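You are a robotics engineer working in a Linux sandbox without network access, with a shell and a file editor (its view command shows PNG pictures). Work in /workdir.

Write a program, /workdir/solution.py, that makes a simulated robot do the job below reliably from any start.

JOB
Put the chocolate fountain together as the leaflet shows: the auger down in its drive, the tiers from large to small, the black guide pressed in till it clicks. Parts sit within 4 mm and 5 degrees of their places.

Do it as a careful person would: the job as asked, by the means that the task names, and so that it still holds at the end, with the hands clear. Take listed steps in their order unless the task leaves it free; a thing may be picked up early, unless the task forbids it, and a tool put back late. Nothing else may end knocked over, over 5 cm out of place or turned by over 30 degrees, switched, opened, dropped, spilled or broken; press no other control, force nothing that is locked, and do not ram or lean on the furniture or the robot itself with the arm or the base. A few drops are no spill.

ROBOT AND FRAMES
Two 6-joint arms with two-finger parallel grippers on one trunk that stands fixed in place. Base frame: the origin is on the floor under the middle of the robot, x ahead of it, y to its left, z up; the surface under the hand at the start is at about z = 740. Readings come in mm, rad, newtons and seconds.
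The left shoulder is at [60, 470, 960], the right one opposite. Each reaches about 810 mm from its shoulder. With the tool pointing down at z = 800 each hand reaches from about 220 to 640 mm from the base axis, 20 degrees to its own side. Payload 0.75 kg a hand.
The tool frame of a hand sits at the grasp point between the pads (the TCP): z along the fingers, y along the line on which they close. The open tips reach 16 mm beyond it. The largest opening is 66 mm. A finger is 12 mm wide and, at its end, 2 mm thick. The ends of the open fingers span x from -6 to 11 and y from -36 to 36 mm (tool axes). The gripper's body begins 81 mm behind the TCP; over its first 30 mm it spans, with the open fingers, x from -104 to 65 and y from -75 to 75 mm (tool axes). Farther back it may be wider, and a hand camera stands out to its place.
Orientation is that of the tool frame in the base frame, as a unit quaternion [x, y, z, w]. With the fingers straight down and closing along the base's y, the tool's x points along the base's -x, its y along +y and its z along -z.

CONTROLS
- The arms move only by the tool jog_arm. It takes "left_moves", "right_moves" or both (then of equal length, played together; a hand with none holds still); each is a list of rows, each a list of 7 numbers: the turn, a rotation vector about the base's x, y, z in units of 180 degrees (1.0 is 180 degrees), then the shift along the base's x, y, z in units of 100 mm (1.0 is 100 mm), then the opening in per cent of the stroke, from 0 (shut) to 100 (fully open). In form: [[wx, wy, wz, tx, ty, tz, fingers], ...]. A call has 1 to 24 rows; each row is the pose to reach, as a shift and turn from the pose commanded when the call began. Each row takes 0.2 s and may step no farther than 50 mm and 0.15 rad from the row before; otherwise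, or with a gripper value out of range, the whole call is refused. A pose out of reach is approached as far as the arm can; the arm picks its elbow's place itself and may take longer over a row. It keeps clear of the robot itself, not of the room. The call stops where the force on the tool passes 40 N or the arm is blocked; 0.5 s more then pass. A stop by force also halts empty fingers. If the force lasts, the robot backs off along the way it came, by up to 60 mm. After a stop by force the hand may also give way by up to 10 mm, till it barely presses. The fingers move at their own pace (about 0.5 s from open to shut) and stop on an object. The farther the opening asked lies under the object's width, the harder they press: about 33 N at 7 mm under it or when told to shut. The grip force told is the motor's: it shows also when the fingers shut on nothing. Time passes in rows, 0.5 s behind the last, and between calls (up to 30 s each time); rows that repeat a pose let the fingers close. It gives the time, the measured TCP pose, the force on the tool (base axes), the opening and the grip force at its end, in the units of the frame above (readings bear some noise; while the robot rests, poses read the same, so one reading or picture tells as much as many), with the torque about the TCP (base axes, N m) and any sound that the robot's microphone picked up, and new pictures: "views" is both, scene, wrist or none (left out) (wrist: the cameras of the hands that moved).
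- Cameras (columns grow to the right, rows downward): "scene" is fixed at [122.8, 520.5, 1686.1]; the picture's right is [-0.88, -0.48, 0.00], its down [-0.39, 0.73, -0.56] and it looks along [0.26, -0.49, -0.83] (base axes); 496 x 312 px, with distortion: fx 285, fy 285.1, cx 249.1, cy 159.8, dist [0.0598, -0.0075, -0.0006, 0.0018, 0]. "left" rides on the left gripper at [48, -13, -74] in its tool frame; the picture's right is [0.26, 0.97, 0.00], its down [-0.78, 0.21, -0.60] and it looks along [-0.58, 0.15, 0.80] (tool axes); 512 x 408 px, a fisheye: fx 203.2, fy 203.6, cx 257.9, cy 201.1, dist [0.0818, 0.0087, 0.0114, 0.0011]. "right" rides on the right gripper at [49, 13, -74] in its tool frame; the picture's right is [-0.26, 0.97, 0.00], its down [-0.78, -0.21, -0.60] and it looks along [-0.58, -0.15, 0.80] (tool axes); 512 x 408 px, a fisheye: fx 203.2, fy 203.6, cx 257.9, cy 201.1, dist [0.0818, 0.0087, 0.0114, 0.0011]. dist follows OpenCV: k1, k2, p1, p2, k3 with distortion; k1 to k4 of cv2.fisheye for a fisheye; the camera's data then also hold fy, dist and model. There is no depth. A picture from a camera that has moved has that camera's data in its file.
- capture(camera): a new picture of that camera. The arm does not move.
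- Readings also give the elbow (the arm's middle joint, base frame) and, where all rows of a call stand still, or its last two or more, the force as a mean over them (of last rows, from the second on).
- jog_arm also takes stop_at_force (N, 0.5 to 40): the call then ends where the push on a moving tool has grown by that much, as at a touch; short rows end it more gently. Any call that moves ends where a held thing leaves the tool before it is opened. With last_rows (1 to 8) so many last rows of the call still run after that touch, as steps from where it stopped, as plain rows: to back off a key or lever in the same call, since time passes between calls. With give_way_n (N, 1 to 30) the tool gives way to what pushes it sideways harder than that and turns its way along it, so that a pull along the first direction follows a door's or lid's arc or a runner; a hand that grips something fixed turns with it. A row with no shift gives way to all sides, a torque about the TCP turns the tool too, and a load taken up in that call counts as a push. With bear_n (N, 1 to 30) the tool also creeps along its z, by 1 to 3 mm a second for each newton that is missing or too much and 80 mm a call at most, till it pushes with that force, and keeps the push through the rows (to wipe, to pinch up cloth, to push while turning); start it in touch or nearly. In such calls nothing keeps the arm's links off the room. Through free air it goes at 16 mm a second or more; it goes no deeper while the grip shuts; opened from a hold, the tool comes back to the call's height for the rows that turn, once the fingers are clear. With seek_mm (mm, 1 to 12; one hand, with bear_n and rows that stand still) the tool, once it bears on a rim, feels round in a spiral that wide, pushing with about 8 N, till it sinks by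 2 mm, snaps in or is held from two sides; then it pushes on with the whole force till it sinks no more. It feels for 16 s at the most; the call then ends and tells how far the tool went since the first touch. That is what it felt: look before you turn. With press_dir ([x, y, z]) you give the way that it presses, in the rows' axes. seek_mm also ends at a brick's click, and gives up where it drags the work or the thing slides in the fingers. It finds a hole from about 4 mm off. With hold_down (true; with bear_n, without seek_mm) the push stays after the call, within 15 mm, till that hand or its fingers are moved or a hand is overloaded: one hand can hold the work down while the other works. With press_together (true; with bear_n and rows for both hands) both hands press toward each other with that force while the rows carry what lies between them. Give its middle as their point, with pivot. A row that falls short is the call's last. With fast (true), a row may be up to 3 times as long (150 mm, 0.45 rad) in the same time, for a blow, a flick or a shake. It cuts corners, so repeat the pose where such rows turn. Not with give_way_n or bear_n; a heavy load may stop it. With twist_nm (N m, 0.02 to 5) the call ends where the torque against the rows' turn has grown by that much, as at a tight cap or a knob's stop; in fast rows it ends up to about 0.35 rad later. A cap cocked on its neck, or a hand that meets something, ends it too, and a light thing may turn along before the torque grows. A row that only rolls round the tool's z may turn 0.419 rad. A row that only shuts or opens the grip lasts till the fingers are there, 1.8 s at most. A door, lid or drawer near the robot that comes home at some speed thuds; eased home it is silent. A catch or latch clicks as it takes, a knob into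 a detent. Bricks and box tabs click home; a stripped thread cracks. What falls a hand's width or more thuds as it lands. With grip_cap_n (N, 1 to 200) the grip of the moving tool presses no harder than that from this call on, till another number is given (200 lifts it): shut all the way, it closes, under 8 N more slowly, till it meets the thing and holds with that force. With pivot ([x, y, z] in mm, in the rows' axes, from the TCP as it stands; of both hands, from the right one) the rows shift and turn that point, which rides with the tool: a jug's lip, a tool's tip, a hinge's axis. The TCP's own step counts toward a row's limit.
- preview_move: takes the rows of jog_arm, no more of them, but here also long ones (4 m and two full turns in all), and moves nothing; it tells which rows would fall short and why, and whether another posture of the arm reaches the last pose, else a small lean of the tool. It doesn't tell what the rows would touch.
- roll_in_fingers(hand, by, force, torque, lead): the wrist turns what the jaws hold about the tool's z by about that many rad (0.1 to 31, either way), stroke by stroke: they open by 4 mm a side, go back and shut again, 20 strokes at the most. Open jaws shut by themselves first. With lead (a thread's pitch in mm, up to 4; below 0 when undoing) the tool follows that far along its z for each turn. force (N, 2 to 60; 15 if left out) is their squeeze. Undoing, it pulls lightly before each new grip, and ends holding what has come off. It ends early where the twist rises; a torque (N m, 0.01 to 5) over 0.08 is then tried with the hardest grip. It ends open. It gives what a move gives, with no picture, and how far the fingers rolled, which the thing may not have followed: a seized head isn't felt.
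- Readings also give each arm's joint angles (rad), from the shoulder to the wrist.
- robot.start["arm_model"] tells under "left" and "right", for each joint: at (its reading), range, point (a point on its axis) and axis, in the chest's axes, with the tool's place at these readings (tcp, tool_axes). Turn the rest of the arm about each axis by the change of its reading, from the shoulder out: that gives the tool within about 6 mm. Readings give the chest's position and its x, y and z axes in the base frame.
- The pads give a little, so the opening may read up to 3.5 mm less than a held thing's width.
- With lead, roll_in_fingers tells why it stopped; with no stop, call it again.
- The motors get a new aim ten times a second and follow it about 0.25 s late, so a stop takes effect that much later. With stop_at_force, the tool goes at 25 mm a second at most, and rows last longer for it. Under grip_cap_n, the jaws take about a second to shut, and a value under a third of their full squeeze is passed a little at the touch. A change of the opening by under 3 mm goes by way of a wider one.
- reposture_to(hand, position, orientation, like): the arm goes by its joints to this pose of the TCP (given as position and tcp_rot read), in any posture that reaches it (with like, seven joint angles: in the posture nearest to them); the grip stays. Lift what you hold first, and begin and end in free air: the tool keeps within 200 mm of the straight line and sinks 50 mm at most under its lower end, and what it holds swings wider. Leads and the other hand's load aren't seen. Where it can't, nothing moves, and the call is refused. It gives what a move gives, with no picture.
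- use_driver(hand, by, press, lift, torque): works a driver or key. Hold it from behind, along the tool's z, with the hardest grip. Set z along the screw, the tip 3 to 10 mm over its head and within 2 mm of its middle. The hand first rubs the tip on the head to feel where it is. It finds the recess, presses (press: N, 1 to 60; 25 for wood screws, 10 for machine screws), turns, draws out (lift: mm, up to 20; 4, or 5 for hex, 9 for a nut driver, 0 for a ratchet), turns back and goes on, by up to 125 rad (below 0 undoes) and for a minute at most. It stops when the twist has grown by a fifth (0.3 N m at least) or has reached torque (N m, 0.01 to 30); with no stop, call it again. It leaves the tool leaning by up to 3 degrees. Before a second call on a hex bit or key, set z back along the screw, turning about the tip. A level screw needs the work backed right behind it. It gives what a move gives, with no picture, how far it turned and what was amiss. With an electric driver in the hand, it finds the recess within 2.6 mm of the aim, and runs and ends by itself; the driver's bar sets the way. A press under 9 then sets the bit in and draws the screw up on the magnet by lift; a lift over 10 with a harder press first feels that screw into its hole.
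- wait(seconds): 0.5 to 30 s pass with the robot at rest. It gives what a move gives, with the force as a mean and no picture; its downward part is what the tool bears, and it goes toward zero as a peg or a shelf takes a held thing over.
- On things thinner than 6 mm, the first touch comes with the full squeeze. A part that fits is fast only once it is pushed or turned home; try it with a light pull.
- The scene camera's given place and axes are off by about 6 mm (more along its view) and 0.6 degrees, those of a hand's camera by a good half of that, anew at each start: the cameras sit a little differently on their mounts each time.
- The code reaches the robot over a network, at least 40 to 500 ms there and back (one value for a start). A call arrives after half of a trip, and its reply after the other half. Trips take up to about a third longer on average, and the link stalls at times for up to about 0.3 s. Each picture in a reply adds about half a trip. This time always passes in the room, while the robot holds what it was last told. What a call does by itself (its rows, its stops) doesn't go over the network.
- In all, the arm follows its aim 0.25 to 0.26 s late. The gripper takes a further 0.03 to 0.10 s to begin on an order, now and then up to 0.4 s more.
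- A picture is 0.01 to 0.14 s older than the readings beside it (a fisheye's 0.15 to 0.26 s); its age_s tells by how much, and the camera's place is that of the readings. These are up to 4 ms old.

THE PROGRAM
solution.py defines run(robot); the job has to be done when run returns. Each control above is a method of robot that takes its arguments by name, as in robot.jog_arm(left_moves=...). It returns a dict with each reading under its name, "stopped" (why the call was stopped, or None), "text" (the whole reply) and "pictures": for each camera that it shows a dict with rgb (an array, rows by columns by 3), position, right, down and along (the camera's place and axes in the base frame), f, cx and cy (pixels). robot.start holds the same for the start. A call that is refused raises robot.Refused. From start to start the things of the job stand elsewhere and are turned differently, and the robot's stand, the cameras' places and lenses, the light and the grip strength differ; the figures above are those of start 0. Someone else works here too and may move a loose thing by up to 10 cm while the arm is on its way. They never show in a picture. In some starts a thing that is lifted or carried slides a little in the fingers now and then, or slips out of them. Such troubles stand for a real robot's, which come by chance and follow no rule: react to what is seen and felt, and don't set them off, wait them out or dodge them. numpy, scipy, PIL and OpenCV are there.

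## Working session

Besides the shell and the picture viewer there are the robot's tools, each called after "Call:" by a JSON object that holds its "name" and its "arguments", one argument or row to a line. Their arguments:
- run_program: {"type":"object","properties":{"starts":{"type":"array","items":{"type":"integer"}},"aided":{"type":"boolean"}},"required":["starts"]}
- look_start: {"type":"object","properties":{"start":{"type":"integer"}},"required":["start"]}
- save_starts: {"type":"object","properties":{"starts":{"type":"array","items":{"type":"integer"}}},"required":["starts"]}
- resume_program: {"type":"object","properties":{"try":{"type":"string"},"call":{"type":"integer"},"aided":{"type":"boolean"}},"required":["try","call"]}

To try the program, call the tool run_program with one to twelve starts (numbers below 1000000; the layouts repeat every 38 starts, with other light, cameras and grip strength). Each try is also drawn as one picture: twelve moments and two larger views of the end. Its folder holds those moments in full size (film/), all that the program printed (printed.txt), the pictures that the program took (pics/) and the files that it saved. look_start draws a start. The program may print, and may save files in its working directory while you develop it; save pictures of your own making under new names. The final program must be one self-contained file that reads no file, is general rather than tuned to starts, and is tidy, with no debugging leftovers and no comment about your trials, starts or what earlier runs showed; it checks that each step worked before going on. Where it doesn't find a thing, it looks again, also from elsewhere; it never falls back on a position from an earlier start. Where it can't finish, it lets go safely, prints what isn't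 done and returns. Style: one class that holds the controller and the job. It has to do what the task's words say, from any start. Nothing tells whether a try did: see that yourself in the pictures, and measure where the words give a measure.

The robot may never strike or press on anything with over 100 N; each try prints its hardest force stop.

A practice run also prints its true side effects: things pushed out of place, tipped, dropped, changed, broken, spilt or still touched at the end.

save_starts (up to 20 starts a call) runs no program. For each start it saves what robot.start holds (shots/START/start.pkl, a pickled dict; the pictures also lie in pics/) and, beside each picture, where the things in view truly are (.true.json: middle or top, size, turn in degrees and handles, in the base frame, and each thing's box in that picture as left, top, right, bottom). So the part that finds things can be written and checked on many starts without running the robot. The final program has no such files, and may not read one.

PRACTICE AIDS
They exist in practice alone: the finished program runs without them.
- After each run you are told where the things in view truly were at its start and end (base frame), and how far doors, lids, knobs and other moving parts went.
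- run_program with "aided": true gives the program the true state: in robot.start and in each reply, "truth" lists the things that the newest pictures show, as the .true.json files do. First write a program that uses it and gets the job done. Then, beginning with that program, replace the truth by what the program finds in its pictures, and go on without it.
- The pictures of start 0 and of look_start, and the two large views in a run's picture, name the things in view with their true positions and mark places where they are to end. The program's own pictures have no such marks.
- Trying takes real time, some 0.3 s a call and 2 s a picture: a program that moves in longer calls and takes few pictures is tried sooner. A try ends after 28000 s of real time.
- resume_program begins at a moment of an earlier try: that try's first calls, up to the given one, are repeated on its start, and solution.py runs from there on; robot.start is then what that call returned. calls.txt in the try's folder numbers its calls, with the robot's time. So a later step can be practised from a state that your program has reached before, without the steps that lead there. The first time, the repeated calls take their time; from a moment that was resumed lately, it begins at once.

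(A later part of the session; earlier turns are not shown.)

```bash
cd /workdir && cat src/d_arm* src/e_parts* src/f_control*
```

```text
# ---------------------------------------------------------------- the arms

UPPER_ARM, FOREARM, HAND = np.array([59.55, 0, 300]), 300.0, 199.7
JOINT_LOW = np.array([-2.9, -1.7, 0.4, -2.9, 0.2, -2.9])
JOINT_HIGH = np.array([2.9, 1.19, 3.0, 2.9, 2.1, 2.9])
LEVERS = np.array([600, 600, 450, 200, 220, 120])
JOINT_DOUBT = np.array([0.003, 0.004, 0.004, 0.008, 0.008, 0.008])
COMPLIANCE = np.array([4, 5.4, 4, 20, 3.4, 20]) * 1e-6
STROKE = 66.0


def spin(axis, angles):
    return turn(np.multiply.outer(angles, EYE[axis]).reshape(-1, 3)).reshape(np.shape(angles) + (3, 3))


def attitude(azimuth, pitch, roll=0.0):
    """The tool pitched up from straight down towards the azimuth, then rolled about its own z."""
    return spin(2, azimuth) @ spin(1, np.pi - np.asarray(pitch)) @ spin(2, roll)


def chain(shoulder, q):
    """Elbow, wrist, joint axes and tool frame for any array of joint angles."""
    q = np.asarray(q)
    waist = spin(2, q[..., 0])
    elbow = shoulder + waist @ spin(1, q[..., 1]) @ UPPER_ARM
    fore = waist @ spin(1, q[..., 1] + q[..., 2]) @ spin(2, q[..., 3])
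    wrist = elbow + FOREARM * fore[..., 2]
    hand = fore @ spin(1, q[..., 4]) @ spin(2, q[..., 5])
    axes = np.stack([waist[..., 2], waist[..., 1], waist[..., 1], fore[..., 2], fore[..., 1], hand[..., 2]], -2)
    return SimpleNamespace(elbow=elbow, wrist=wrist, axes=axes, tool=pose(hand, wrist + HAND * hand[..., 2]),
                           pivots=np.stack([shoulder + 0 * elbow] * 2 + [elbow] + [wrist] * 3, -2))


def joints_for(shoulder, tool):
    """Joint angles for any array of tool frames; NaN where the wrist is out of reach."""
    d = tool[..., :3, 3] - HAND * tool[..., :3, 2] - shoulder
    upper, bend = np.linalg.norm(UPPER_ARM), np.arctan2(UPPER_ARM[0], UPPER_ARM[2])
    c = ((d * d).sum(-1) - upper ** 2 - FOREARM ** 2) / (2 * upper * FOREARM)
    waist, elbow = np.arctan2(d[..., 1], d[..., 0]), np.arccos(np.clip(c, -1, 1))
    lift = (np.arctan2(np.hypot(d[..., 0], d[..., 1]), d[..., 2])
            - np.arctan2(FOREARM * np.sin(elbow), upper + FOREARM * np.cos(elbow)))
    m = np.swapaxes(spin(2, waist) @ spin(1, lift + elbow), -1, -2) @ tool[..., :3, :3]
    q = np.stack([waist, lift - bend, elbow + bend, np.arctan2(m[..., 1, 2], m[..., 0, 2]),
                  np.arccos(np.clip(m[..., 2, 2], -1, 1)), np.arctan2(m[..., 2, 1], -m[..., 2, 0])], -1)
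    return np.where((np.abs(c) < 1)[..., None], q, np.nan)


def joint_room(q):
    """How far the joints are from their nearest limit; negative where they cannot be taken."""
    return np.nan_to_num(np.minimum(q - JOINT_LOW, JOINT_HIGH - q).min(-1), nan=-1.0)


def joint_twists(links, point):
    """How a frame at this point moves with each joint, as columns."""
    return np.hstack([np.cross(links.axes, point - links.pivots), links.axes]).T


def joint_slack(shoulder, q):
    """How far each joint sags under its load, and how far its command must lead to make it slip."""
    links = chain(shoulder, q)
    centres = np.stack([shoulder + 0.75 * (links.elbow - shoulder), links.elbow + 0.62 * (links.wrist - links.elbow),
                        links.wrist + links.tool[..., :3, :3] @ [-8, 0, 85]], -2)
    weights = np.array([[1, 1, 1]] * 2 + [[0, 1, 1]] + [[0, 0, 1]] * 3) * [7.75, 7.26, 7.06]
    moments = weights @ centres - weights.sum(1)[:, None] * links.pivots
    torque = (np.cross(moments, -UP) * links.axes).sum(-1) / 1000
    sag = [0, 4.5, 7, 0, 2, 0] + torque * [0, 3, 0, 10, 0, 0]
    play = [2.3, 10, 6, 2.5, 4.5, 3.5] + np.abs(torque) * [0, 1.6, 0, 0, 0, 0]
    return sag / 1000, play / 1000


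def finger_balls():
    """Balls (x, y, z, radius) that fill the finger on the +y side, y counted from its pad."""
    balls = []
    for z in (14, 10.5, 7, 3, -2, -8, -15, -23, -33, -45, -59, -73):
        half = np.interp(z, [-81, -60, -50, 16], [22, 23, 27, 5])
        inner, outer = np.interp(z, [-55, 16], [7.5, 0]), np.interp(z, [-81, -42, 16], [30, 26, 2])
        radius = max(0.55 * (outer - inner), 2)
        reach = max(half - 0.85 * radius, 0)
        balls += [(3 + x, (inner + outer) / 2, z - 1, radius) for x in np.linspace(-reach, reach, 4 if z > -20 else 3)]
    return np.array(balls + [(21, y, -47, 11) for y in (10, 15, 20)])


FINGER_BALLS = finger_balls()
FINGER_EDGES = np.array([[(0.2, -1.3, 9.5), (-20.7, 4.5, -48.6)], [(9.5, 0, 15.5), (16.1, 14.2, -17.4)]])
PALM_BALLS = np.array([(x, y, -95, 18) for x in (-8, 21) for y in (-62, -37, -12, 12, 37, 62)]
                      + [(0, 0, z, 33) for z in (-125, -160, -195)]
                      + [(x, 0, -123, 29) for x in (-45, -75, -103)] + [(40, 0, -100, 22)], float)


def hand_balls(arm, width):
    finger = FINGER_BALLS + [0, width / 2, 0, 0]
    return np.vstack([finger, finger * [1, -1, 1, 1], PALM_BALLS, [(55, -15 * arm.side, -82, 13)]])


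def arm_balls(arm, q, width, load=None):
    """Centres and radii of balls that fill the arm at any array of joint angles, with those of a load."""
    links, f = chain(arm.shoulder, q), np.linspace(0, 1, 8)[:, None]
    hand = hand_balls(arm, width) if load is None else np.vstack([hand_balls(arm, width), load])
    elbow, wrist = links.elbow[..., None, :], links.wrist[..., None, :]
    centres = [arm.shoulder + f[3:-1] * (elbow - arm.shoulder), elbow + f * (wrist - elbow),
               hand[:, :3] @ np.swapaxes(links.tool[..., :3, :3], -1, -2) + links.tool[..., None, :3, 3]]
    return np.concatenate(centres, -2), np.r_[[45] * 5, [36] * 7, hand[:, 3]]


def load_balls(shape, grip):
    return np.c_[carry(grip, shape.balls[:, :3]), shape.balls[:, 3]]


# ---------------------------------------------------------------- how each part is held and where it goes

PAD_MIDDLE = 3.0
AZIMUTHS = np.radians(np.arange(-180, 180, 7.5))
DETOUR = 9.0
COLUMN_BALANCE = 69.0


def handling(grasps, depth, on, seat, gates, mouth=0):
    """How a part is held and fitted.

    Each grasp is (radius, height, width, pitch, roll): the fingers close there, `depth` beyond the TCP.
    The part sits `seat` above the foot of the one it goes `on`. Its opening, at the height `mouth`, has to pass
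    a narrow place at each of the `gates`, which are heights above that seat.
    """
    radii, heights, widths, pitches, rolls = np.array(grasps, float).T
    rotations, pinch = attitude(0.0, np.radians(pitches), np.radians(rolls)), np.array([PAD_MIDDLE, 0, depth])
    return SimpleNamespace(holds=pose(rotations, np.c_[-radii, 0 * radii, heights] - rotations @ pinch), pinch=pinch,
                           heights=heights, widths=widths, opening=min(widths.max() + 24, STROKE),
                           on=on, seat=seat, gates=gates, mouth=UP * mouth)


def across(height, width, *pitches):
    return [(0, height, width, pitch, 0) for pitch in pitches]


PARTS = {
    "basin": handling([(86, 26, 2, 44, 90), (86, 26, 2, 44, -90)], 4, "base", 75, [22]),
    "column": handling(across(137, 37.6, 45, 55, 65, 75, 85) + across(94, 43.8, 50, 62, 75, 90)
                       + across(55, 49.8, 105, 120, 135) + across(15, 49.8, 125, 135, 141), 2, "basin", 2.5, [19]),
    "auger": handling(across(201, 8, 70, 80, 90, 100) + across(135, 22, 60, 75, 90), 7, "column", 5, [180, 162.5, 13]),
    "large": handling(across(36.7, 50.2, 45, 53, 60, 66), 4, "column", 51, [110, 40.5], 24),
    "middle": handling(across(32.7, 44.2, 45, 53, 60, 65), 4, "column", 95.5, [69, 36.3], 20),
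    "small": handling(across(29.5, 38.2, 45, 53, 60, 64), 4, "column", 135, [33], 17),
    "crown": handling(across(24, 53.8, 45, 53, 60), 4, "column", 173, [12]),
    "guide": handling(across(29, 16, 35, 45, 53, 60), 7, "crown", 9, [30, 9]),
}
SEARCH_ORDER = ("base", "basin", "large", "holder", "column", "middle", "small", "crown", "guide")
OVERLOOKS = np.array([(50, 310, 310, 80, 20), (-110, 330, 330, 35, 10), (-130, 130, 340, 22, 13)])
MEETING_PLACES = [pose(EYE, (x, y, z)) for x in (330, 410) for y in (-90, 0, 90) for z in (900, 960)]


def stands(frame):
    return frame[2, 2] > 0.997


def tipped(name, tilt, yaw):
    """The frame of a part that rests with its middle over the origin, tipped by tilt degrees towards the yaw."""
    frame = pose(spin(2, yaw) @ spin(1, np.radians(tilt))) @ pose(EYE, -SHAPES[name].middle)
    return shifted(frame, -carry(frame, SHAPES[name].balls[:, :3])[:, 2].min() * UP)


class Trouble(Exception):
    """A step that did not go as planned."""


class Fountain:
    """The controller of both arms and the job that they do."""

    def __init__(self, robot):
        self.robot, self.things, self.done, self.random = robot, {}, ["base"], np.random.default_rng(0)
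        self.arms = [SimpleNamespace(name=name, side=side, offset=np.zeros(6), lead=np.zeros((2, 6)), aim=None,
                                     shoulder=np.add(robot.start["chest position"], [60, 470 * side, 0]),
                                     opening=STROKE, held=None, grip=None, turn=0.0, looked=np.zeros(6), drift=0.5)
                     for name, side in (("left", 1), ("right", -1))]
        self.clicked, self.keyed, self.keep_out = False, False, ()
        self.scene = make_shot(robot.start["pictures"]["scene"]).frame
        self.note(robot.start)
        for arm in self.arms:
            arm.mount = inverse(self.tool(arm)) @ make_shot(robot.start["pictures"][arm.name]).frame

    # ------------------------------------------------------------ readings and motion

    def note(self, reply):
        """Take over the readings of a reply; the tool's pose refines the coarse joint angles."""
        weights = np.array([4e-3] * 3 + [0.5] * 3)
        for arm in self.arms:
            signs = np.array([-arm.side, 1, 1, -arm.side, 1, -arm.side])
            q = np.delete(reply[f"{arm.name}_joint angles"], 2) * signs
            told = pose(Rotation.from_quat(reply[f"{arm.name}_tcp_rot"]).as_matrix(), reply[f"{arm.name}_position"])
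            links = chain(arm.shoulder, q)
            slope = weights[:, None] * joint_twists(links, links.tool[:3, 3])
            miss = weights * twist_between(links.tool, told)
            arm.read = q + np.linalg.solve(slope.T @ slope + np.eye(6), slope.T @ miss)
            arm.width = reply[f"{arm.name}_gripper_width"]
            arm.force = np.array(reply[f"{arm.name}_wrist_force"])
        heard = str(reply.get("heard"))
        self.clicked = "snap" in heard or "click" in heard or self.clicked and "pop" not in heard
        return reply

    def joints(self, arm):
        return arm.read + arm.offset

    def tool(self, arm):
        return chain(arm.shoulder, self.joints(arm)).tool

    def other(self, arm):
        return self.arms[arm is self.arms[0]]

    def send(self, arm, aims, **options):
        """Command a row for each of these joint aims, with more rows where a step would be too long."""
        if arm.aim is None:
            here = chain(arm.shoulder, arm.read).tool
            self.note(self.robot.reposture_to(hand=arm.name, position=here[:3, 3].tolist(),
                                              orientation=Rotation.from_matrix(here[:3, :3]).as_quat().tolist()))
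            arm.aim = joints_for(arm.shoulder, here)
        rows, pending = [arm.aim], list(aims)[::-1]
        while pending:
            step = twist_between(*chain(arm.shoulder, [rows[-1], pending[-1]]).tool)
            count = int(max(length(step[:3]) / 47, length(step[3:]) / 0.14)) + 1
            if count == 1:
                rows.append(pending.pop())
            else:
                pending.extend(np.linspace(pending[-1], rows[-1], count + 1)[1:-1])
        for batch in np.array_split(rows[1:], (len(rows) + 22) // 24):
            origin, *frames = chain(arm.shoulder, np.vstack([arm.aim, batch])).tool
            steps = np.array([twist_between(origin, frame) for frame in frames])
            moves = np.c_[steps[:, 3:] / np.pi, steps[:, :3] / 100, np.full(len(steps), arm.opening * 100 / STROKE)]
            reply = self.note(self.robot.jog_arm(**{f"{arm.name}_moves": moves.tolist()}, **options))
            arm.aim = batch[-1]
            if reply["stopped"]:
                arm.aim = None
                break
        return reply

    def drive(self, arm, path, learn=True, force=np.zeros(3)):
        """Follow a path of true joint angles, leading each joint by its sag, its friction and the force to exert."""
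        aims, at, joints = [], arm.read, np.arange(6)
        links = chain(arm.shoulder, path[-1])
        strain = COMPLIANCE * (force @ joint_twists(links, links.tool[:3, 3])[:3])
        for want in np.asarray(path) - arm.offset:
            way = np.where(np.abs(want - at) * LEVERS > 0.25, np.sign(want - at), 0)
            sag, play = joint_slack(arm.shoulder, want)
            side = (way > 0).astype(int)
            lead = way * (play + arm.lead[side, joints])
            aims.append(want - sag + lead + strain)
            at = np.where(way != 0, want, at)
        reply = self.send(arm, aims + [aims[-1]] * 2 + [aims[-1] - 0.6 * lead])
        if reply["stopped"]:
            raise Trouble(f"the {arm.name} arm was stopped: {reply['stopped']}")
        if learn:
            miss = np.clip(way * (want - arm.read), -0.008, 0.008)
            arm.lead[side, joints] = np.clip(arm.lead[side, joints] + 0.3 * miss, -0.008, 0.012)
        return reply

    def line(self, arm, goal, step=20.0, learn=False):
        """Move the tool straight to the goal frame."""
        start = self.tool(arm)
        twist = twist_between(start, goal)
        shares = eased(max(length(twist[:3]), 250 * length(twist[3:])) / step)
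        path = joints_for(arm.shoulder, twisted(start, shares * twist))
        if joint_room(path).min() < -0.12 or np.abs(np.diff(np.vstack([self.joints(arm), path]), axis=0)).max() > 1:
            raise Trouble(f"the {arm.name} arm cannot follow a straight line there")
        self.drive(arm, path, learn)

    def settle(self, arm, goal, point=np.zeros(3), within=1.0, tries=5):
        """Bring a point that rides with the tool to where the goal frame puts it, by small turns of the joints."""
        for _ in range(tries):
            links = chain(arm.shoulder, self.joints(arm))
            here = carry(links.tool, point)
            miss = np.r_[carry(goal, point) - here, twist_between(links.tool, goal)[3:]]
            if length(miss[:3]) < within and length(miss[3:]) < 0.02:
                break
            weights = np.array([1, 1, 1, 25, 25, 25]) * (1 if length(miss[3:]) < 0.02 else np.repeat([1, 6], 3))
            slope = weights[:, None] * joint_twists(links, here)
            turns = np.linalg.solve(slope.T @ slope + 1500 * np.eye(6), slope.T @ (weights * miss))
            self.drive(arm, [self.joints(arm) + turns])

    def set_fingers(self, arm, opening, **options):
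        arm.opening = float(np.clip(opening, 0, STROKE))
        self.send(arm, [arm.aim if arm.aim is not None else arm.read] * 3, **options)

    # ------------------------------------------------------------ keeping clear

    def load(self, arm):
        return None if arm.held is None else load_balls(self.things[arm.held].shape, arm.grip)

    def clearance(self, arm, q, width, load=None, skip=(), others=None):
        """The least gap between the arm and everything else, for any array of joint angles.

        `others` are the postures of the other arm to keep clear of; by default its present one.
        """
        centres, radii = arm_balls(arm, np.nan_to_num(q), width, load)
        board = local(self.things["board"].frame, centres)
        room = TABLE_AND_WALL + self.keep_out + (() if "leaflet" in skip else LEAFLET)
        gaps = np.min([PLATFORM.gap(centres)] + [shape.gap(board) for shape in room], 0)
        for name, thing in self.things.items():
            if name not in skip and all(name != a.held for a in self.arms):
                gaps = np.minimum(gaps, thing.shape.gap(local(thing.frame, centres)))
        other = self.other(arm)
        spare, cargo = (-5, None) if other.held in skip else (8, self.load(other))
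        for posture in [self.joints(other)] if others is None else others:
            places, sizes = arm_balls(other, posture, other.width, cargo)
            distances, nearest = cKDTree(places).query(centres, k=3, distance_upper_bound=130)
            gaps = np.minimum(gaps, (distances - np.r_[sizes, 0][nearest]).min(-1) - spare)
        return np.where(joint_room(q) > -0.12, (gaps - radii).min(-1), -99)

    def route(self, arm, goal, margin=25.0):
        """Corners of a path in joint space that keeps clear of everything and keeps a held part upright."""
        start, width, load = self.joints(arm), max(arm.width, 0), self.load(arm)
        if joint_room(goal) < -0.12:
            return None
        first, last = chain(arm.shoulder, [start, goal]).tool
        end_gaps = np.minimum(self.clearance(arm, [start, goal], width, load), margin) - 2

        def passable(a, b):
            path = np.linspace(a, b, int(length((b - a) * LEVERS) / 18) + 3)
            tools = chain(arm.shoulder, path).tool
            need = np.minimum(end_gaps[0] + 0.2 * length(tools[:, :3, 3] - first[:3, 3]),
                              end_gaps[1] + 0.2 * length(tools[:, :3, 3] - last[:3, 3]))
            upright = np.maximum(tools[:, 2, :3] @ first[2, :3], tools[:, 2, :3] @ last[2, :3]).min()
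            level = load is None or upright > min(0.93, np.sqrt(0.5 + 0.5 * first[2, :3] @ last[2, :3]) - 0.03)
            return level and (self.clearance(arm, path, width, load) >= np.minimum(need, margin)).all()

        for count, spread, room in ((90, 60, 0.25), (200, 90, 0.15), (400, 130, 0.05)):
            shares = np.clip(self.random.uniform(-0.3, 1.3, (count, 1)), 0, 1)
            tools = twisted(first, shares * twist_between(first, last))
            shifts = spread * (self.random.normal(size=(count, 3)) + [-0.3, 0, 1.2])
            nodes = joints_for(arm.shoulder, pose(spin(2, self.random.normal(size=count) * spread / 200)
                                                  @ tools[:, :3, :3], tools[:, :3, 3] + shifts))
            nodes = nodes[joint_room(nodes) > room]
            nodes = np.vstack([start, goal, nodes[self.clearance(arm, nodes, width, load) > margin + 5]])
            costs, checked = length((nodes[:, None] - nodes) * LEVERS) + 40, set()
            for _ in range(2 * count):
                before = shortest_path(costs, indices=1, return_predecessors=True, method="D")[1]
                if before[0] < 0:
                    break
                order = [0]
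                while order[-1] != 1:
                    order.append(before[order[-1]])
                for a, b in zip(order, order[1:]):
                    if (a, b) not in checked and not passable(nodes[a], nodes[b]):
                        costs[a, b] = costs[b, a] = 0
                        break
                    checked.add((a, b))
                else:
                    return nodes[order]
        return None
```

```bash
cd /workdir && cat src/g_seeing* src/i_survey* src/j_job*
```

```text
    # ------------------------------------------------------------ looking

    def calibrate_mount(self, arm):
        """Find where the camera really sits on the hand, from the edges of the open fingers."""
        shot = make_shot(self.robot.start["pictures"][arm.name])
        shot.frame, shot.free = arm.mount, {"mount": np.diag([3, 3, 3, 0.004, 0.004, 0.004])}
        edges = FINGER_EDGES + [0, arm.width / 2, 0]
        fingers = body(block((0, 0, 0), (0, 0, 0), lambda eye: np.vstack([edges, edges * [1, -1, 1]])), pose())
        fit_outlines([shot], [fingers], 22, 200)
        if fingers.support > 0.7:
            arm.mount = shot.frame

    def shot_of(self, picture, arm=None):
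        """A picture just taken by this arm's camera, or by the fixed one, with what the arms hide in it."""
        shot = make_shot(picture)
        shot.arm, shot.frame = arm, self.scene
        if arm:
            arm.drift = np.clip(length((arm.read - arm.looked) * LEVERS) / 300, 0.15, 0.5)
            arm.looked, shot.read, shot.frame = arm.read, arm.read, self.tool(arm) @ arm.mount
            cover(shot, carry(self.tool(arm), [(24, y, -95) for y in range(-72, 73, 6)]), np.full(25, 12.0))
        for each in self.arms:
            cover(shot, *arm_balls(each, self.joints(each), each.width))
        return shot

    def photograph(self, *arms):
        self.note(self.robot.wait(seconds=0.5))
        return [self.shot_of(self.robot.capture(camera=arm.name)["pictures"][arm.name], arm) for arm in arms]

    def overview(self):
        return self.shot_of(self.robot.capture(camera="scene")["pictures"]["scene"])

    def measure(self, shots, doubts, search=8.0, drift=None):
        """Fit the arms' joint offsets, and the things named in doubts (mm across, mm up, rad), to the shots.

        Unless `drift` says otherwise, an arm's offsets are doubted by how far it has moved since its last look.
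        """
        sigma = {arm.name: JOINT_DOUBT * (drift or arm.drift) for arm in self.arms}
        for number, shot in enumerate(shots):
            shot.frame, shot.free = self.scene, {"scene": (drift or 1) * np.diag([1.5] * 3 + [0.002] * 3)}
            if shot.arm:
                links = chain(shot.arm.shoulder, shot.read + shot.arm.offset)
                shot.frame = links.tool @ shot.arm.mount
                shot.free = {shot.arm.name: joint_twists(links, shot.frame[:3, 3]) * sigma[shot.arm.name],
                             number: np.diag([0.4] * 3 + [0.002] * 3)}
        for name, thing in self.things.items():
            across, up, lean = doubts.get(name, (0.7, 0.3, 0))
            thing.free, centre = {}, carry(thing.frame, thing.shape.middle)
            for arm in self.arms:
                if arm.held == name:
                    links = chain(arm.shoulder, self.joints(arm))
                    thing.frame, centre = links.tool @ arm.grip, links.tool[:3, 3]
                    thing.free[arm.name] = joint_twists(links, thing.frame[:3, 3]) * sigma[arm.name]
            tilts = [UP] if thing.shape.profile is None else thing.frame[:3, :2].T
            thing.free[name] = np.c_[slides(np.diag([across, across, up])), lean * twists(thing.frame, tilts, centre)]
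        before = {name: thing.frame for name, thing in self.things.items()}
        result = fit_outlines(shots, list(self.things.values()), search)
        self.scene = next((shot.frame for shot in shots if shot.arm is None), self.scene)
        for name, thing in self.things.items():
            thing.seen = thing.frame
            if name not in doubts:
                thing.frame = before[name]
        for arm in self.arms:
            arm.offset = arm.offset + sigma[arm.name] * result.value.get(arm.name, 0)
            if arm.held:
                thing = self.things[arm.held]
                arm.grip = inverse(self.tool(arm)) @ thing.seen if arm.held in doubts else arm.grip
                thing.frame = self.tool(arm) @ arm.grip
        return result

    def spot(self, name, shots, doubt):
        """Shift a part to where the shots show it best, near to where it is thought to be."""
        thing, shifts = self.things[name], np.mgrid[-10:11, -10:11, -10:11].reshape(3, -1).T / 3
        fields = [edge_field(shot, 1.5, []) for shot in shots]
        scores = sweep(shots, fields, thing.shape, thing.frame[:3, :3], thing.frame[:3, 3] + doubt * shifts)
        thing.frame = shifted(thing.frame, doubt * shifts[(scores - 0.5 * length(shifts) ** 2).argmax()])

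    def follow(self, arm, doubts, search):
        """Measure the part in a hand; where that leaves doubt, find how far it has swung between the fingers."""
        name, shots = arm.held, self.photograph(arm)
        thing, pinch = self.things[name], pose(EYE, PARTS[name].pinch)
        slanted = name == "column" and (self.tool(arm) @ arm.grip)[2, 2] < 0.95
        if not slanted:
            self.measure(shots, {name: doubts}, search)
        if slanted or thing.support < 0.4:
            shots += self.photograph(self.other(arm)) + [self.overview()]
            swings = pose(spin(1, np.radians(np.arange(-96, 97, 6))))
            frames = self.tool(arm) @ pinch @ swings @ inverse(pinch) @ arm.grip
            arm.grip = inverse(self.tool(arm)) @ best_guess(shots, thing.shape, frames, (1.5, 2, 0.03), 16).frame
            self.confirm(name, shots, {name: (1, 1, 0.02)}, 6)

    def confirm(self, name, shots, doubts, search):
        """Measure, and make sure that the named part shows where it is thought to be."""
        self.measure(shots, doubts, search)
        if self.things[name].support < 0.35:
            raise Trouble(f"the {name} is not where it was expected")

    # ------------------------------------------------------------ finding the things

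    def overlook(self, arm, x, y, z, azimuth, pitch):
        """Shots from a pose over this arm's half of the board, or from as near to that as it can get."""
        place = carry(self.things["board"].frame, (x, y * arm.side, z))
        places = place + np.linspace(0, 0.5, 11)[:, None] * (arm.shoulder - place) * [1, 1, 0]
        q = joints_for(arm.shoulder, pose(attitude(-arm.side * np.radians(azimuth), np.radians(pitch)), places))
        arm.opening = STROKE
        return [] if self.travel_to_any(arm, q[joint_room(q) > 0.15]) is None else self.photograph(arm)

    def look_round(self, stray=0.0):
        """Shots of the whole board by both hands, from the usual poses or so far astray of them."""
        shots = []
        for view in OVERLOOKS:
            for arm in self.arms:
                shots += self.overlook(arm, *(view + stray * self.random.uniform(-1, 1, 5) * [50, 60, 0, 20, 8]))
            shots.append(self.overview())
        return shots

    def fit_board(self, shots):
        """Fit the board and the arms' joint offsets to the outline of the wood."""
        woods = [wood_only(shot) for shot in shots]
        self.measure([shot for shot in woods if shot.arm is None], {"board": (20, 0, 0.03)}, 20, 0.5)
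        for arm in self.arms:
            self.measure([shot for shot in woods if shot.arm is arm], {"board": (0.1, 0, 0)}, 45, 5)
        self.measure(woods, {"board": (8, 0, 0.01)}, 12, 4)
        self.measure(shots, {"board": (3, 0, 0.005)}, 0, 2)
        return self.things["board"].support > 0.55

    def free_places(self, name, step, beyond):
        """A grid over the board and so far beyond it, but for where other things stand."""
        x, y = np.mgrid[-180 - beyond:181 + beyond:step, -420 - beyond:421 + beyond:step].reshape(2, -1)
        places = carry(self.things["board"].frame, np.c_[x, y, 0 * x])
        for other, thing in self.things.items():
            if other not in (name, "board") and thing.frame[2, 2] > 0.9:
                places = places[length(local(thing.frame, places)[:, :2]) > thing.shape.radius + 8]
        return places

    def find(self, name, shots):
        """Look for a thing that stands upright anywhere on the board."""
        board, shape, places = self.things["board"].frame, SHAPES[name], self.free_places(name, 5, 10)
        others = list(self.things.values())
        scores = sweep(shots, [edge_field(shot, 1.5, others) for shot in shots], shape, board[:3, :3], places)
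        if name == "guide":
            scores += 15 * darkness(shots, places + 14 * UP, others) - 15
        if scores.max() > 8:
            self.things[name] = body(shape, pose(board[:3, :3], places[scores.argmax()]))
            if name == "holder" and "auger" not in self.done:
                self.things["auger"] = body(SHAPES["auger"], self.things[name].frame @ AUGER_IN_HOLDER)

    def find_tipped(self, name, shots):
        """Look for a part that leans or lies, on the board or beside it, and take that if it fits the shots better."""
        board, shape, known = self.things["board"], SHAPES[name], self.things.pop(name, None)
        others, places = list(self.things.values()), self.free_places(name, 12, 160)
        places = places[local(board.frame, places)[:, 0] > -200]
        places -= np.minimum(3 * board.shape.gap(local(board.frame, places)), 14)[:, None] * UP
        fields, guesses = [edge_field(shot, 2.5, others) for shot in shots], []
        sketch, tilts, count = (COLUMN_SKETCH, (40, 65, 90), 20) if name == "column" else (shape, (11,), 8)
        for frame in [tipped(name, tilt, 2 * np.pi * k / count) for tilt in tilts for k in range(count)]:
            scores = sweep(shots, fields, sketch, frame[:3, :3], places + frame[:3, 3])
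            guesses.append((scores.max(), shifted(frame, places[scores.argmax()])))
        frames = [frame for _, frame in sorted(guesses, key=lambda guess: -guess[0])[:16]]
        best = best_guess(shots, shape, frames, (6, 10, 0.12), 14)
        if known:
            self.things[name] = known
        if best.support > (known.support + 0.08 if known else 0.5) and best.count > 150:
            self.things[name] = best

    def find_knob(self, shots):
        """Turn the base so that its knob lies where the shots show it: its drive is turned likewise."""
        base = self.things["base"]
        frames = base.frame @ pose(spin(2, np.radians(np.arange(0, 360, 2)))) @ KNOB_PLACE
        scores = darkness(shots, frames[:, :3, 3] + 6 * frames[:, :3, 2], self.things.values())
        knob = body(KNOB, frames[(np.roll(scores, 1) + scores + np.roll(scores, -1)).argmax()])
        for thing in shots + [base]:
            thing.free = {}
        knob.free = {"turn": 0.06 * twists(knob.frame, UP, base.frame[:3, 3])}
        fit_outlines(shots, [knob, base], 3)
        base.frame = pose((knob.frame @ inverse(KNOB_PLACE))[:3, :3], base.frame[:3, 3])
        return knob.support > 0.4 and knob.count > 8

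    def find_things(self, shots):
        """Find whatever is not known yet, and fit all loose things and the arms' joint offsets together."""
        hands = [shot for shot in shots if shot.arm]
        fixed = self.done if len(self.done) > 1 else []

        def refine(doubt, search):
            self.measure(shots, {name: (doubt, 0, 0.003 * doubt * (SHAPES[name].profile is None))
                                 for name in self.things if name not in fixed}, search, doubt)

        for name in SEARCH_ORDER:
            if name not in self.things:
                self.find(name, hands)
            if name in ("large", "guide"):
                refine(3, 4)
        refine(1.5, 0)
        self.things = {name: thing for name, thing in self.things.items()
                       if name in fixed + ["board"] or thing.support > 0.4}
        self.keyed = self.keyed or "base" in self.things and self.find_knob(hands)

    def survey(self):
        """Find all things that are not assembled yet, and look again from elsewhere while any is missing."""
        self.keep_out = (OVER_BOARD,)
        self.things = {name: thing for name, thing in self.things.items() if name in self.done + ["board"]}
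        seen = []
        for attempt in range(3):
            shots = self.look_round(min(attempt, 1))
            if self.fit_board(shots):
                self.find_things(shots)
                seen = seen[-6:] + [shot for shot in shots if shot.arm]
            if self.keyed and len(self.things) == len(SHAPES):
                break
        for name in PARTS:
            doubtful = name not in self.things or self.things[name].support < 0.66
            if seen and doubtful and name not in self.done + ["auger"]:
                self.measure(seen, {}, 0, 0.5)
                self.find_tipped(name, seen)
        self.keep_out = ()

    def begin(self):
        pictures = self.robot.start["pictures"]
        for arm in self.arms:
            self.calibrate_mount(arm)
        shots = [self.shot_of(pictures["scene"])] + [self.shot_of(pictures[arm.name], arm) for arm in self.arms]
        self.things["board"] = body(SHAPES["board"], find_board(shots))
        self.survey()

    # ------------------------------------------------------------ the job

    def advance(self, name):
        """Take the next step with a part: take it, fit it, or pass it to the other hand."""
        holder = next((arm for arm in self.arms if arm.held), None)
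        if name not in self.things or "base" not in self.things:
            raise Trouble(f"the {name} or the base is nowhere to be seen")
        if holder:
            ways = self.ways_to(holder, self.seat(name), self.rise(name), name == "auger")
            if ways and ways[0][0] < DETOUR:
                return self.fit(holder, [frame for _, frame in ways[:4]])
            self.pass_on(holder)
            if not holder.held:
                return None
        takers = [arm for arm in self.arms if arm is not holder]
        plans = [self.plan(arm, name, self.things[name].frame, [self.joints(holder)] if holder else []) for arm in takers]
        best = np.argmin([cost for cost, _ in plans])
        if plans[best][1] is None:
            raise Trouble(f"the {name} is out of reach")
        return self.pick(takers[best], name, plans[best][1])

    def draw_back(self, arm):
        """Open an empty hand that is shut, and take it up and away from whatever it is near."""
        if arm.opening == 0 and not arm.held:
            self.set_fingers(arm, min(arm.width + 24, STROKE))
        for back, up in ((50, 0), (30, 0), (0, 120), (0, 60)):
            goal = shifted(backed(self.tool(arm), back), up * UP)
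            q = joints_for(arm.shoulder, np.array([self.tool(arm), goal]))
            gaps = self.clearance(arm, q, arm.width)
            if joint_room(q[1]) > 0 and np.abs(q[1] - q[0]).max() < 0.8 and gaps[1] > min(gaps[0], 15) and (
                    gaps[0] < 20 if back else goal[2, 3] < BOARD_TOP + 300):
                self.line(arm, goal, 12)

    def recover(self, name):
        """After a mishap: draw a held part clear, or draw the empty hands back and look for the part."""
        self.note(self.robot.wait(seconds=1.0))
        for arm in self.arms:
            if arm.held and not self.grips(arm, name):
                arm.held = None
        for arm in self.arms:
            if not arm.held:
                self.draw_back(arm)
        for arm in self.arms:
            if arm.held:
                self.lift(arm, 0)
                return self.follow(arm, (3, 3, 0.1), 20)
        if name not in self.things or not self.over_seat(name) or not self.inspect(name):
            self.survey()

    def install(self, name):
        mishaps, upset = 0, False
        for _ in range(30):
            try:
                if upset:
                    self.recover(name)
                else:
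                    self.advance(name)
                upset = False
            except (Trouble, self.robot.Refused) as trouble:
                print(f"{name}: {trouble}")
                mishaps, upset = mishaps + 1, True
            if name in self.done or mishaps > 6:
                break
        return name in self.done

    def finish(self):
        """Set down what is still held and take both hands clear."""
        for step in (self.set_down, self.draw_back, self.park):
            for arm in self.arms:
                try:
                    step(arm)
                except (Trouble, self.robot.Refused) as trouble:
                    print(f"while clearing the {arm.name} hand: {trouble}")

    def run(self):
        try:
            self.begin()
        except (Trouble, self.robot.Refused) as trouble:
            print(f"survey: {trouble}")
        for name in PARTS:
            if not self.install(name):
                break
        self.finish()
        left = [name for name in PARTS if name not in self.done]
        print("Not fitted: " + ", ".join(left) if left else "The fountain is assembled and its guide has clicked.")


def run(robot):
    Fountain(robot).run()
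```

```bash
cd /workdir && cat src/h_handling*
```

```text
    # ------------------------------------------------------------ choosing postures

    def rate(self, arm, tools, width, load=None, skip=(), others=(), reserve=0.0):
        """The cost of sequences of tool frames (..., steps, 4, 4); infinite where they cannot be followed."""
        q = joints_for(arm.shoulder, tools)
        room = joint_room(q - reserve * np.array([0, 0, 1, 0, 0.3, 0])).min(-1)
        swing, gap = np.abs(np.diff(np.nan_to_num(q), axis=-2)).max((-1, -2)), np.zeros(room.shape)
        possible = (room > 0) & (swing < 0.8)
        if possible.any():
            gap[possible] = self.clearance(arm, q[possible], width, load, skip, others).min(-1)
        cost = 0.1 / (np.clip(room, 0, 0.5) + 0.05) + 15 / np.clip(gap + 2, 1, 35) + swing
        return np.where(gap > 1.5, cost, np.inf)

    def place_costs(self, arm, name, frame, holds, rise, reserve=0.0):
        """Tool frames and costs, by hold and azimuth, for lowering a part to frame from `rise` above."""
        tools = frame @ pose(spin(2, AZIMUTHS)) @ holds[:, None]
        steps = [shifted(tools, height * UP) for height in np.linspace(rise, 0, 4)] + [backed(tools, 45)]
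        width = min(PARTS[name].widths[0] + 14, STROKE)
        return tools, self.rate(arm, np.stack(steps, -3), width, skip=(name, "board"), reserve=reserve)

    def passage(self, start, end):
        """The cost of carrying a part from one posture to another: the forearm should not have to roll over."""
        roll = np.nan_to_num(np.abs(start - end)[..., 3])
        return 0.2 * roll + 4 * np.maximum(roll - 1.8, 0)

    def seat(self, name):
        return self.things[PARTS[name].on].frame @ pose(EYE, PARTS[name].seat * UP)

    def rise(self, name):
        """How far above its seat a part is clear of all that is already assembled."""
        tops = [self.things[n].frame[2, 3] + SHAPES[n].height for n in self.done]
        return max(tops) + 20 - self.seat(name)[2, 3]

    def plan(self, arm, name, frame, others=()):
        """The cost and the tool frame of the best grasp of a part at frame, with a view to fitting it."""
        part = PARTS[name]
        grasps = frame @ pose(spin(2, AZIMUTHS)) @ part.holds[:, None]
        steps = np.stack([backed(grasps, 65), backed(grasps, 30), grasps, shifted(grasps, 50 * UP * (not others))], -3)
        skip = name, "board" if stands(frame) else "leaflet"
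        taking = self.rate(arm, steps, part.opening, skip=skip, others=others, reserve=0.2)
        if not np.isfinite(taking).any():
            return np.inf, None
        places, fitting = self.place_costs(arm, name, self.seat(name), part.holds, self.rise(name), 0.22)
        fitting = fitting[:, None] + self.passage(joints_for(arm.shoulder, grasps)[:, :, None],
                                                  joints_for(arm.shoulder, places)[:, None])
        detour = DETOUR
        if name == "auger":
            fitting = np.where(np.cos(6 * (AZIMUTHS[:, None] - AZIMUTHS)) > 0.99, fitting, np.inf)
            detour = DETOUR * np.where(part.heights[:, None] > 190, 2, 1)
        if name == "column":
            lever = np.abs(part.heights - COLUMN_BALANCE) * length(frame[:2, 2])
            taking += (lever / 5 - part.heights / 50)[:, None]
        costs = taking + np.minimum(fitting.min(-1), detour)
        return costs.min(), grasps[np.unravel_index(costs.argmin(), costs.shape)]

    def ways_to(self, arm, frame, rise, keyed=False):
        """The frames that the held part can be brought to by turning frame about its axis, with costs, best first."""
        tools, costs = self.place_costs(arm, arm.held, frame, inverse(arm.grip)[None], rise)
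        costs = costs[0] + self.passage(self.joints(arm), joints_for(arm.shoulder, tools[0]))
        usable = np.isfinite(costs) & ((np.cos(6 * AZIMUTHS) > 0.99) | (not keyed))
        return [(costs[i], tools[0, i] @ arm.grip) for i in np.argsort(costs) if usable[i]]

    def board_places(self, name, arms):
        """Free places on the board for a part to stand, near to these arms."""
        board = self.things["board"].frame
        spots = carry(board, [(x, y, 0) for x in range(-140, 141, 10) for y in range(-380, 381, 10)])
        gaps = np.min([thing.shape.gap(local(thing.frame, spots + UP * height)) for height in (5, 40, 110)
                       for other, thing in self.things.items() if other not in ("board", name)], 0) - SHAPES[name].radius
        reach = np.max([length(spots - arm.shoulder) for arm in arms], 0)
        costs, places = np.where(gaps > 12, reach - 2 * np.minimum(gaps, 50), np.inf), []
        while len(places) < 10 and np.isfinite(costs).any():
            places.append(pose(EYE, spots[costs.argmin()]))
            costs[length(spots - places[-1][:3, 3]) < 40] = np.inf
        return places

    def viewpoints(self, arm, points, others=None, across=None):
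        """The postures from which the arm's camera best shows these points, if given across a direction."""
        count, middle = 2500, points.mean(0)
        towards = np.arctan2(*(middle - arm.shoulder)[1::-1]) + self.random.normal(size=count) * 0.6
        dip, distance = self.random.uniform(0.1, 0.9, count), self.random.uniform(130, 380, count)
        sight = attitude(towards, np.pi / 2 - dip, self.random.uniform(-2, 2, count))
        eyes, rotations = middle - distance[:, None] * sight[..., 2], sight @ spin(1, self.random.uniform(0, 0.3, count))
        q = joints_for(arm.shoulder, pose(rotations, eyes - rotations @ arm.mount[:3, 3]))
        cost = distance / 100 + 2 * np.abs(dip - 0.45) + 0.001 * length((q - self.joints(arm)) * LEVERS)
        if across is not None:
            cost += 3 * (np.cos(towards) * across[0] + np.sin(towards) * across[1]) ** 2
        rays = unit(np.einsum("nki,nij->nkj", points - eyes[:, None], rotations))
        framed = (np.abs(rays[..., 1]) < 0.6) & (rays[..., 0] > -0.33) & (rays[..., 0] < 0.15)
        cost = np.where(joint_room(q) > 0.03, cost + 4 * (1 - framed.mean(1)), np.inf)
        best = np.argsort(cost)[:250]
        best = best[np.isfinite(cost[best])]
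        best = best[self.clearance(arm, q[best], STROKE, others=others) > 28] if len(best) else best
        other = self.other(arm)
        balls, radii = arm_balls(other, others[-1] if others else self.joints(other), other.width)
        for i in best:
            rays = points - eyes[i]
            along = np.clip((balls - eyes[i]) @ rays.T / length(rays) ** 2, 0, 1)
            blocked = (length(eyes[i] + along[..., None] * rays - balls[:, None]) < radii[:, None]).any(0)
            cost[i] += 4 * blocked.mean()
        return [q[i] for i in best[np.argsort(cost[best])][:4]]

    def travel_to_any(self, arm, postures):
        """Go to the first of the postures that there is a free way to, and tell which it was."""
        for number, q in enumerate(postures):
            corners = self.route(arm, q)
            if corners is not None:
                step = 42 if arm.held is None else 32
                self.drive(arm, np.vstack([a + (b - a) * eased(length((b - a) * LEVERS) / step)
                                           for a, b in zip(corners, corners[1:])]))
                return number
        return None

    def travel(self, arm, *tools):
        number = self.travel_to_any(arm, joints_for(arm.shoulder, np.array(tools)))
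        if number is None:
            raise Trouble(f"no free way for the {arm.name} arm")
        return number

    def watch(self, arm, points, others=None, across=None):
        arm.opening = STROKE
        return self.travel_to_any(arm, self.viewpoints(arm, points, others, across)) is not None

    def park(self, arm):
        rest = pose(attitude(-0.4 * arm.side, 0.45), arm.shoulder + [270, -70 * arm.side, 170])
        if length(rest[:3, 3] - self.tool(arm)[:3, 3]) > 40:
            self.travel(arm, rest)

    # ------------------------------------------------------------ taking and passing on

    def span(self, arm, name):
        """How wide a part is where the arm grips it."""
        part = PARTS[name]
        return part.widths[np.abs(part.heights - local(arm.grip, part.pinch)[2]).argmin()]

    def grips(self, arm, name):
        span = self.span(arm, name)
        return arm.width > 0.8 and abs(arm.width + 1.3 - span) < 0.15 * span + 3.5

    def pick(self, arm, name, tool):
        """Take a part with this grasp, from the board or from the other hand."""
        part, thing, other = PARTS[name], self.things[name], self.other(arm)
        hold = inverse(thing.frame) @ tool
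        if other.held is None:
            self.park(other)
        arm.opening = part.opening
        self.travel(arm, backed(tool, 65))
        for distance in (28, 0):
            shots = self.photograph(arm, *[other] * bool(other.held))
            if distance and not other.held:
                self.spot(name, shots, 3)
            lean = 0.002 if stands(thing.frame) and not other.held else 0.02
            self.confirm(name, shots, {name: (1 if other.held else 2, 1, lean)}, 14 if distance and other.held else 6)
            goal = backed(thing.frame @ hold, distance)
            self.line(arm, goal, 8, True)
            self.settle(arm, goal, part.pinch, 1.5)
        arm.grip = inverse(self.tool(arm)) @ thing.frame
        self.set_fingers(arm, 0)
        self.set_fingers(arm, 0)
        if not self.grips(arm, name):
            raise Trouble(f"the fingers closed to {arm.width:.0f} mm on the {name}")
        arm.held = name
        if other.held:
            self.let_go(other)
        else:
            self.lift(arm, 65 if name == "auger" else 50)
            if name == "column" and not stands(thing.frame):
                self.draw_out(arm)
        self.follow(arm, (2, 1.5, 0.015 if name == "auger" else 0.05), 16)

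    def draw_out(self, arm):
        """Draw a fallen part back along its own length and up, till it is clear even if it should swing down."""
        tool, along = self.tool(arm), unit(self.things[arm.held].frame[:3, 2] * [1, 1, 0])
        shifts = np.mgrid[-300:101:20, 160:241:20].reshape(2, -1).T @ [along, UP]
        paths = shifted(tool, shifts[:, None] * np.linspace(0.1, 1, 10)[:, None])
        costs = self.rate(arm, paths, arm.width, self.load(arm), ("leaflet",), None) + length(shifts) / 200
        costs += self.rate(arm, paths[:, -2:], arm.width, self.load(arm), (), None)
        if not np.isfinite(costs.min()):
            raise Trouble(f"the {arm.held} cannot be drawn clear")
        self.line(arm, paths[costs.argmin(), -1], 10)

    def over_seat(self, name):
        """Whether a part is on the axis of the fountain, or over it."""
        return "base" in self.things and length((self.things[name].frame - self.things["base"].frame)[:2, 3]) < 20

    def lift(self, arm, height):
        """Raise the held part by so much, or clear of the fountain if it is on it."""
        if self.over_seat(arm.held):
            height = self.rise(arm.held) - self.miss(arm)[2]
        if height > 10:
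            self.line(arm, shifted(self.tool(arm), height * UP), 10)

    def let_go(self, arm):
        name, arm.held = arm.held, None
        self.set_fingers(arm, self.span(arm, name) + 16)
        self.line(arm, backed(self.tool(arm), 45), 10)

    def bring(self, arm, frames, lift):
        """Carry the held part to just above the first of these frames that it can get to, and tell which."""
        if not frames:
            raise Trouble(f"no place to bring the {arm.held} to")
        return frames[self.travel(arm, *[shifted(frame, lift * UP) @ inverse(arm.grip) for frame in frames])]

    def put_on_board(self, arm, frames):
        name, frame = arm.held, self.bring(arm, frames, 40)
        self.measure(self.photograph(arm), {name: (1, 1, 0.015)}, 10)
        self.line(arm, shifted(frame, 10 * UP) @ inverse(arm.grip), 8)
        self.line(arm, shifted(frame, -4 * UP) @ inverse(arm.grip), 3)
        self.things[name].frame = pose(frame[:3, :3], np.r_[(self.tool(arm) @ arm.grip)[:2, 3], frame[2, 3]])
        self.let_go(arm)
        self.confirm(name, self.photograph(arm), {name: (2, 0.3, 0.002)}, 10)
        self.line(arm, shifted(self.tool(arm), 30 * UP))

    def reachable(self, arm, places, count):
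        """For each place, so many frames that the held part can be brought to there, with their costs."""
        for place in places:
            for cost, frame in self.ways_to(arm, place, 40)[:3 * count:3]:
                above = joints_for(arm.shoulder, shifted(frame, 40 * UP) @ inverse(arm.grip))
                if self.clearance(arm, above, arm.width, self.load(arm), others=[]) > 12:
                    yield cost, frame

    def meeting_frames(self, arm, places, in_air):
        """The frames of the held part at these places where the other hand can best take it."""
        options = []
        for cost, frame in self.reachable(arm, places, 3 if in_air else 1):
            others = [joints_for(arm.shoulder, frame @ inverse(arm.grip))] if in_air else []
            options.append((cost + self.plan(self.other(arm), arm.held, frame, others)[0], frame))
        return [frame for cost, frame in sorted(options, key=lambda option: option[0]) if np.isfinite(cost)][:4]

    def pass_on(self, arm):
        """Bring the held part to the other hand: on the board if it can be stood there, else in the air."""
        name, places = arm.held, MEETING_PLACES
        if name != "auger":
            frames = self.meeting_frames(arm, self.board_places(name, self.arms), False)
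            if frames:
                return self.put_on_board(arm, frames)
            rotations = spin(2, np.radians(np.arange(0, 360, 30))) @ (self.tool(arm) @ arm.grip)[:3, :3]
            places = [shifted(place, 60 * UP) @ pose(rotation) @ pose(EYE, -SHAPES[name].middle)
                      for place in MEETING_PLACES[1::2] for rotation in rotations]
        self.bring(arm, self.meeting_frames(arm, places, True), 0)
        return self.follow(arm, (1, 1, 0.015), 10)

    def set_down(self, arm):
        """Leave a held part on the board, laid flat if it cannot be stood up."""
        if arm.held:
            self.lift(arm, 0)
            spots = self.board_places(arm.held, [arm])
            flat = [spot @ tipped(arm.held, 90, yaw) for spot in spots for yaw in (0, np.pi / 2, -np.pi / 2)]
            places = flat if arm.held == "auger" else spots + flat * (arm.held == "column")
            self.put_on_board(arm, [frame for _, frame in self.reachable(arm, places, 1)])

    # ------------------------------------------------------------ fitting

    def goal(self, arm, height, shift=(0, 0), yaw=0.0):
        """The tool frame that puts the held part so high above its seat."""
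        return self.seat(arm.held) @ pose(spin(2, arm.turn + yaw), np.r_[shift, height]) @ inverse(arm.grip)

    def miss(self, arm):
        """Where the mouth of the held part is, from its place on the seat."""
        mouth = PARTS[arm.held].mouth
        return local(self.seat(arm.held), carry(self.tool(arm) @ arm.grip, mouth)) - mouth

    def watch_fit(self, arm, across):
        """Bring the other hand's camera to where it sees the held part meet the fountain, across a direction."""
        part, rise = PARTS[arm.held], self.rise(arm.held)
        level = part.gates[0 if arm.held == "auger" else -1] + part.mouth[2]
        points = [(x, y, level + z) for x, y in ((-25, 0), (25, 0), (0, -25), (0, 25)) for z in (-10, 30)]
        postures = [joints_for(arm.shoulder, self.goal(arm, height)) for height in (rise, rise / 2, 0, part.gates[-1])]
        return self.watch(self.other(arm), carry(self.seat(arm.held), points), postures, unit(across[:2]))

    def look_at_fit(self, arm, widely=False):
        """Measure the held part and the one it goes on with both hands; search widely if it is not where it was.

        The hand that holds the auger cannot see its tip, so the other one looks at that from two sides.
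        """
        name, shots = arm.held, self.photograph(*self.arms)
        eye = (self.tool(self.other(arm)) @ self.other(arm).mount)[:3, 3]
        if name == "auger" and self.miss(arm)[2] > 150 and self.watch_fit(arm, self.seat(name)[:3, 3] - eye):
            shots += self.photograph(self.other(arm))
        under = {PARTS[name].on: (1, 0.1, 0)}
        if not widely:
            self.measure(shots, {name: (1, 1, 0.02), **under}, 6)
        if widely or self.things[name].support < 0.55:
            self.confirm(name, shots, {name: (1.8, 1.5, 0.05), **under}, 22)

    def align(self, arm, height):
        mouth = PARTS[arm.held].mouth
        self.lower(arm, height + 1)
        for _ in range(3):
            self.settle(arm, self.goal(arm, height), carry(arm.grip, mouth), 1.2)
            self.look_at_fit(arm)
            if length(self.miss(arm)[:2]) < 2.5:
                break
        self.settle(arm, self.goal(arm, height), carry(arm.grip, mouth), 0.8)

    def feel_round(self, arm, height, radius, swing):
        """Circle once with the held part under a light push, turning it to and fro by `swing`."""
        tools = [self.goal(arm, height - 0.2 * a, radius * np.array([np.cos(a), np.sin(a)]), swing * np.sin(a))
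                 for a in np.linspace(0, 2 * np.pi, 13)] + [self.goal(arm, height - 2)]
        path = joints_for(arm.shoulder, np.array(tools))
        near = np.abs(np.nan_to_num(path) - self.joints(arm)).max(-1) < 1
        self.drive(arm, np.vstack([self.joints(arm), path[near & (joint_room(path) > -0.12)]]), False)

    def lower(self, arm, height, gate=None):
        """Lower the held part in short strokes, feeling round where it catches; tell whether it got there.

        With a gate, it has got there once it is clearly below that height.
        """
        while self.miss(arm)[2] > height + 4:
            aim = max(self.miss(arm)[2] - 13, height)
            enough = gate - 4 if gate is not None and aim == height else aim + 5
            self.line(arm, self.goal(arm, aim), 3.5)
            for radius in (1.2, 2.2, 3.2):
                if self.miss(arm)[2] > enough:
                    self.feel_round(arm, aim, radius, 0.15 * radius * (arm.held == "auger" and aim < 30))
            if self.miss(arm)[2] > enough or aim == height:
                return self.miss(arm)[2] <= enough
        return True

    def thread(self, arm, gate):
        """Bring the held part past a narrow place."""
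        for _ in range(4):
            self.align(arm, gate + 7)
            if self.lower(arm, max(gate - 8, -2), gate):
                return
            self.line(arm, self.goal(arm, self.miss(arm)[2] + 8), 4)
            self.look_at_fit(arm, True)
        raise Trouble(f"the {arm.held} does not slide on")

    def fit(self, arm, ways):
        """Put the held part on its seat, turned as in one of these frames, while the other hand watches."""
        name, self.clicked = arm.held, False
        part, seat, rise = PARTS[name], self.seat(name), self.rise(name)
        frame = ways[self.travel(arm, *[shifted(frame, rise * UP) @ inverse(arm.grip) for frame in ways])]
        arm.turn = turn_of(seat[:3, :3].T @ frame[:3, :3])[2]
        self.watch_fit(arm, self.tool(arm)[:3, 2])
        self.look_at_fit(arm, True)
        for gate in part.gates:
            self.thread(arm, gate)
        self.lower(arm, 1)
        self.line(arm, self.goal(arm, -3), 4)
        self.look_at_fit(arm)
        if name == "guide":
            self.press(arm)
        elif self.miss(arm)[2] > 5:
            raise Trouble(f"the {name} does not go down to its seat")
        self.drive(arm, [self.joints(arm)], False)
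        self.things[name].frame = self.seat(name) @ pose(spin(2, arm.turn * (name == "auger")))
        self.let_go(arm)
        if not self.inspect(name) or name not in self.done:
            raise Trouble(f"the {name} does not sit in its place")

    def inspect(self, name):
        """Tell whether a loose part shows on the fountain; it counts as done if it sits right there."""
        thing, shots = self.things[name], self.photograph(*self.arms)
        self.measure(shots, {name: (1, 3, 0.03)}, 12)
        miss = inverse(self.seat(name)) @ thing.frame
        upright = miss[2, 2] > np.cos(np.radians(4))
        seated = upright and abs(miss[2, 3]) < 4 and length(miss[:2, 3]) < 7
        if thing.support > 0.35 and seated and (self.clicked or name != "guide"):
            thing.frame = self.seat(name) @ pose(spin(2, turn_of(miss[:3, :3])[2]))
            self.done.append(name)
        return thing.support > 0.35

    def press(self, arm):
        """Press the held guide straight down, a little harder each time, till it clicks."""
        for force in (4, 8, 12, 16):
            if not self.clicked:
                self.drive(arm, [joints_for(arm.shoulder, shifted(self.tool(arm), -2 * UP))] * 3, False, -force * UP)
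        if not self.clicked:
            raise Trouble("the guide does not click")
```

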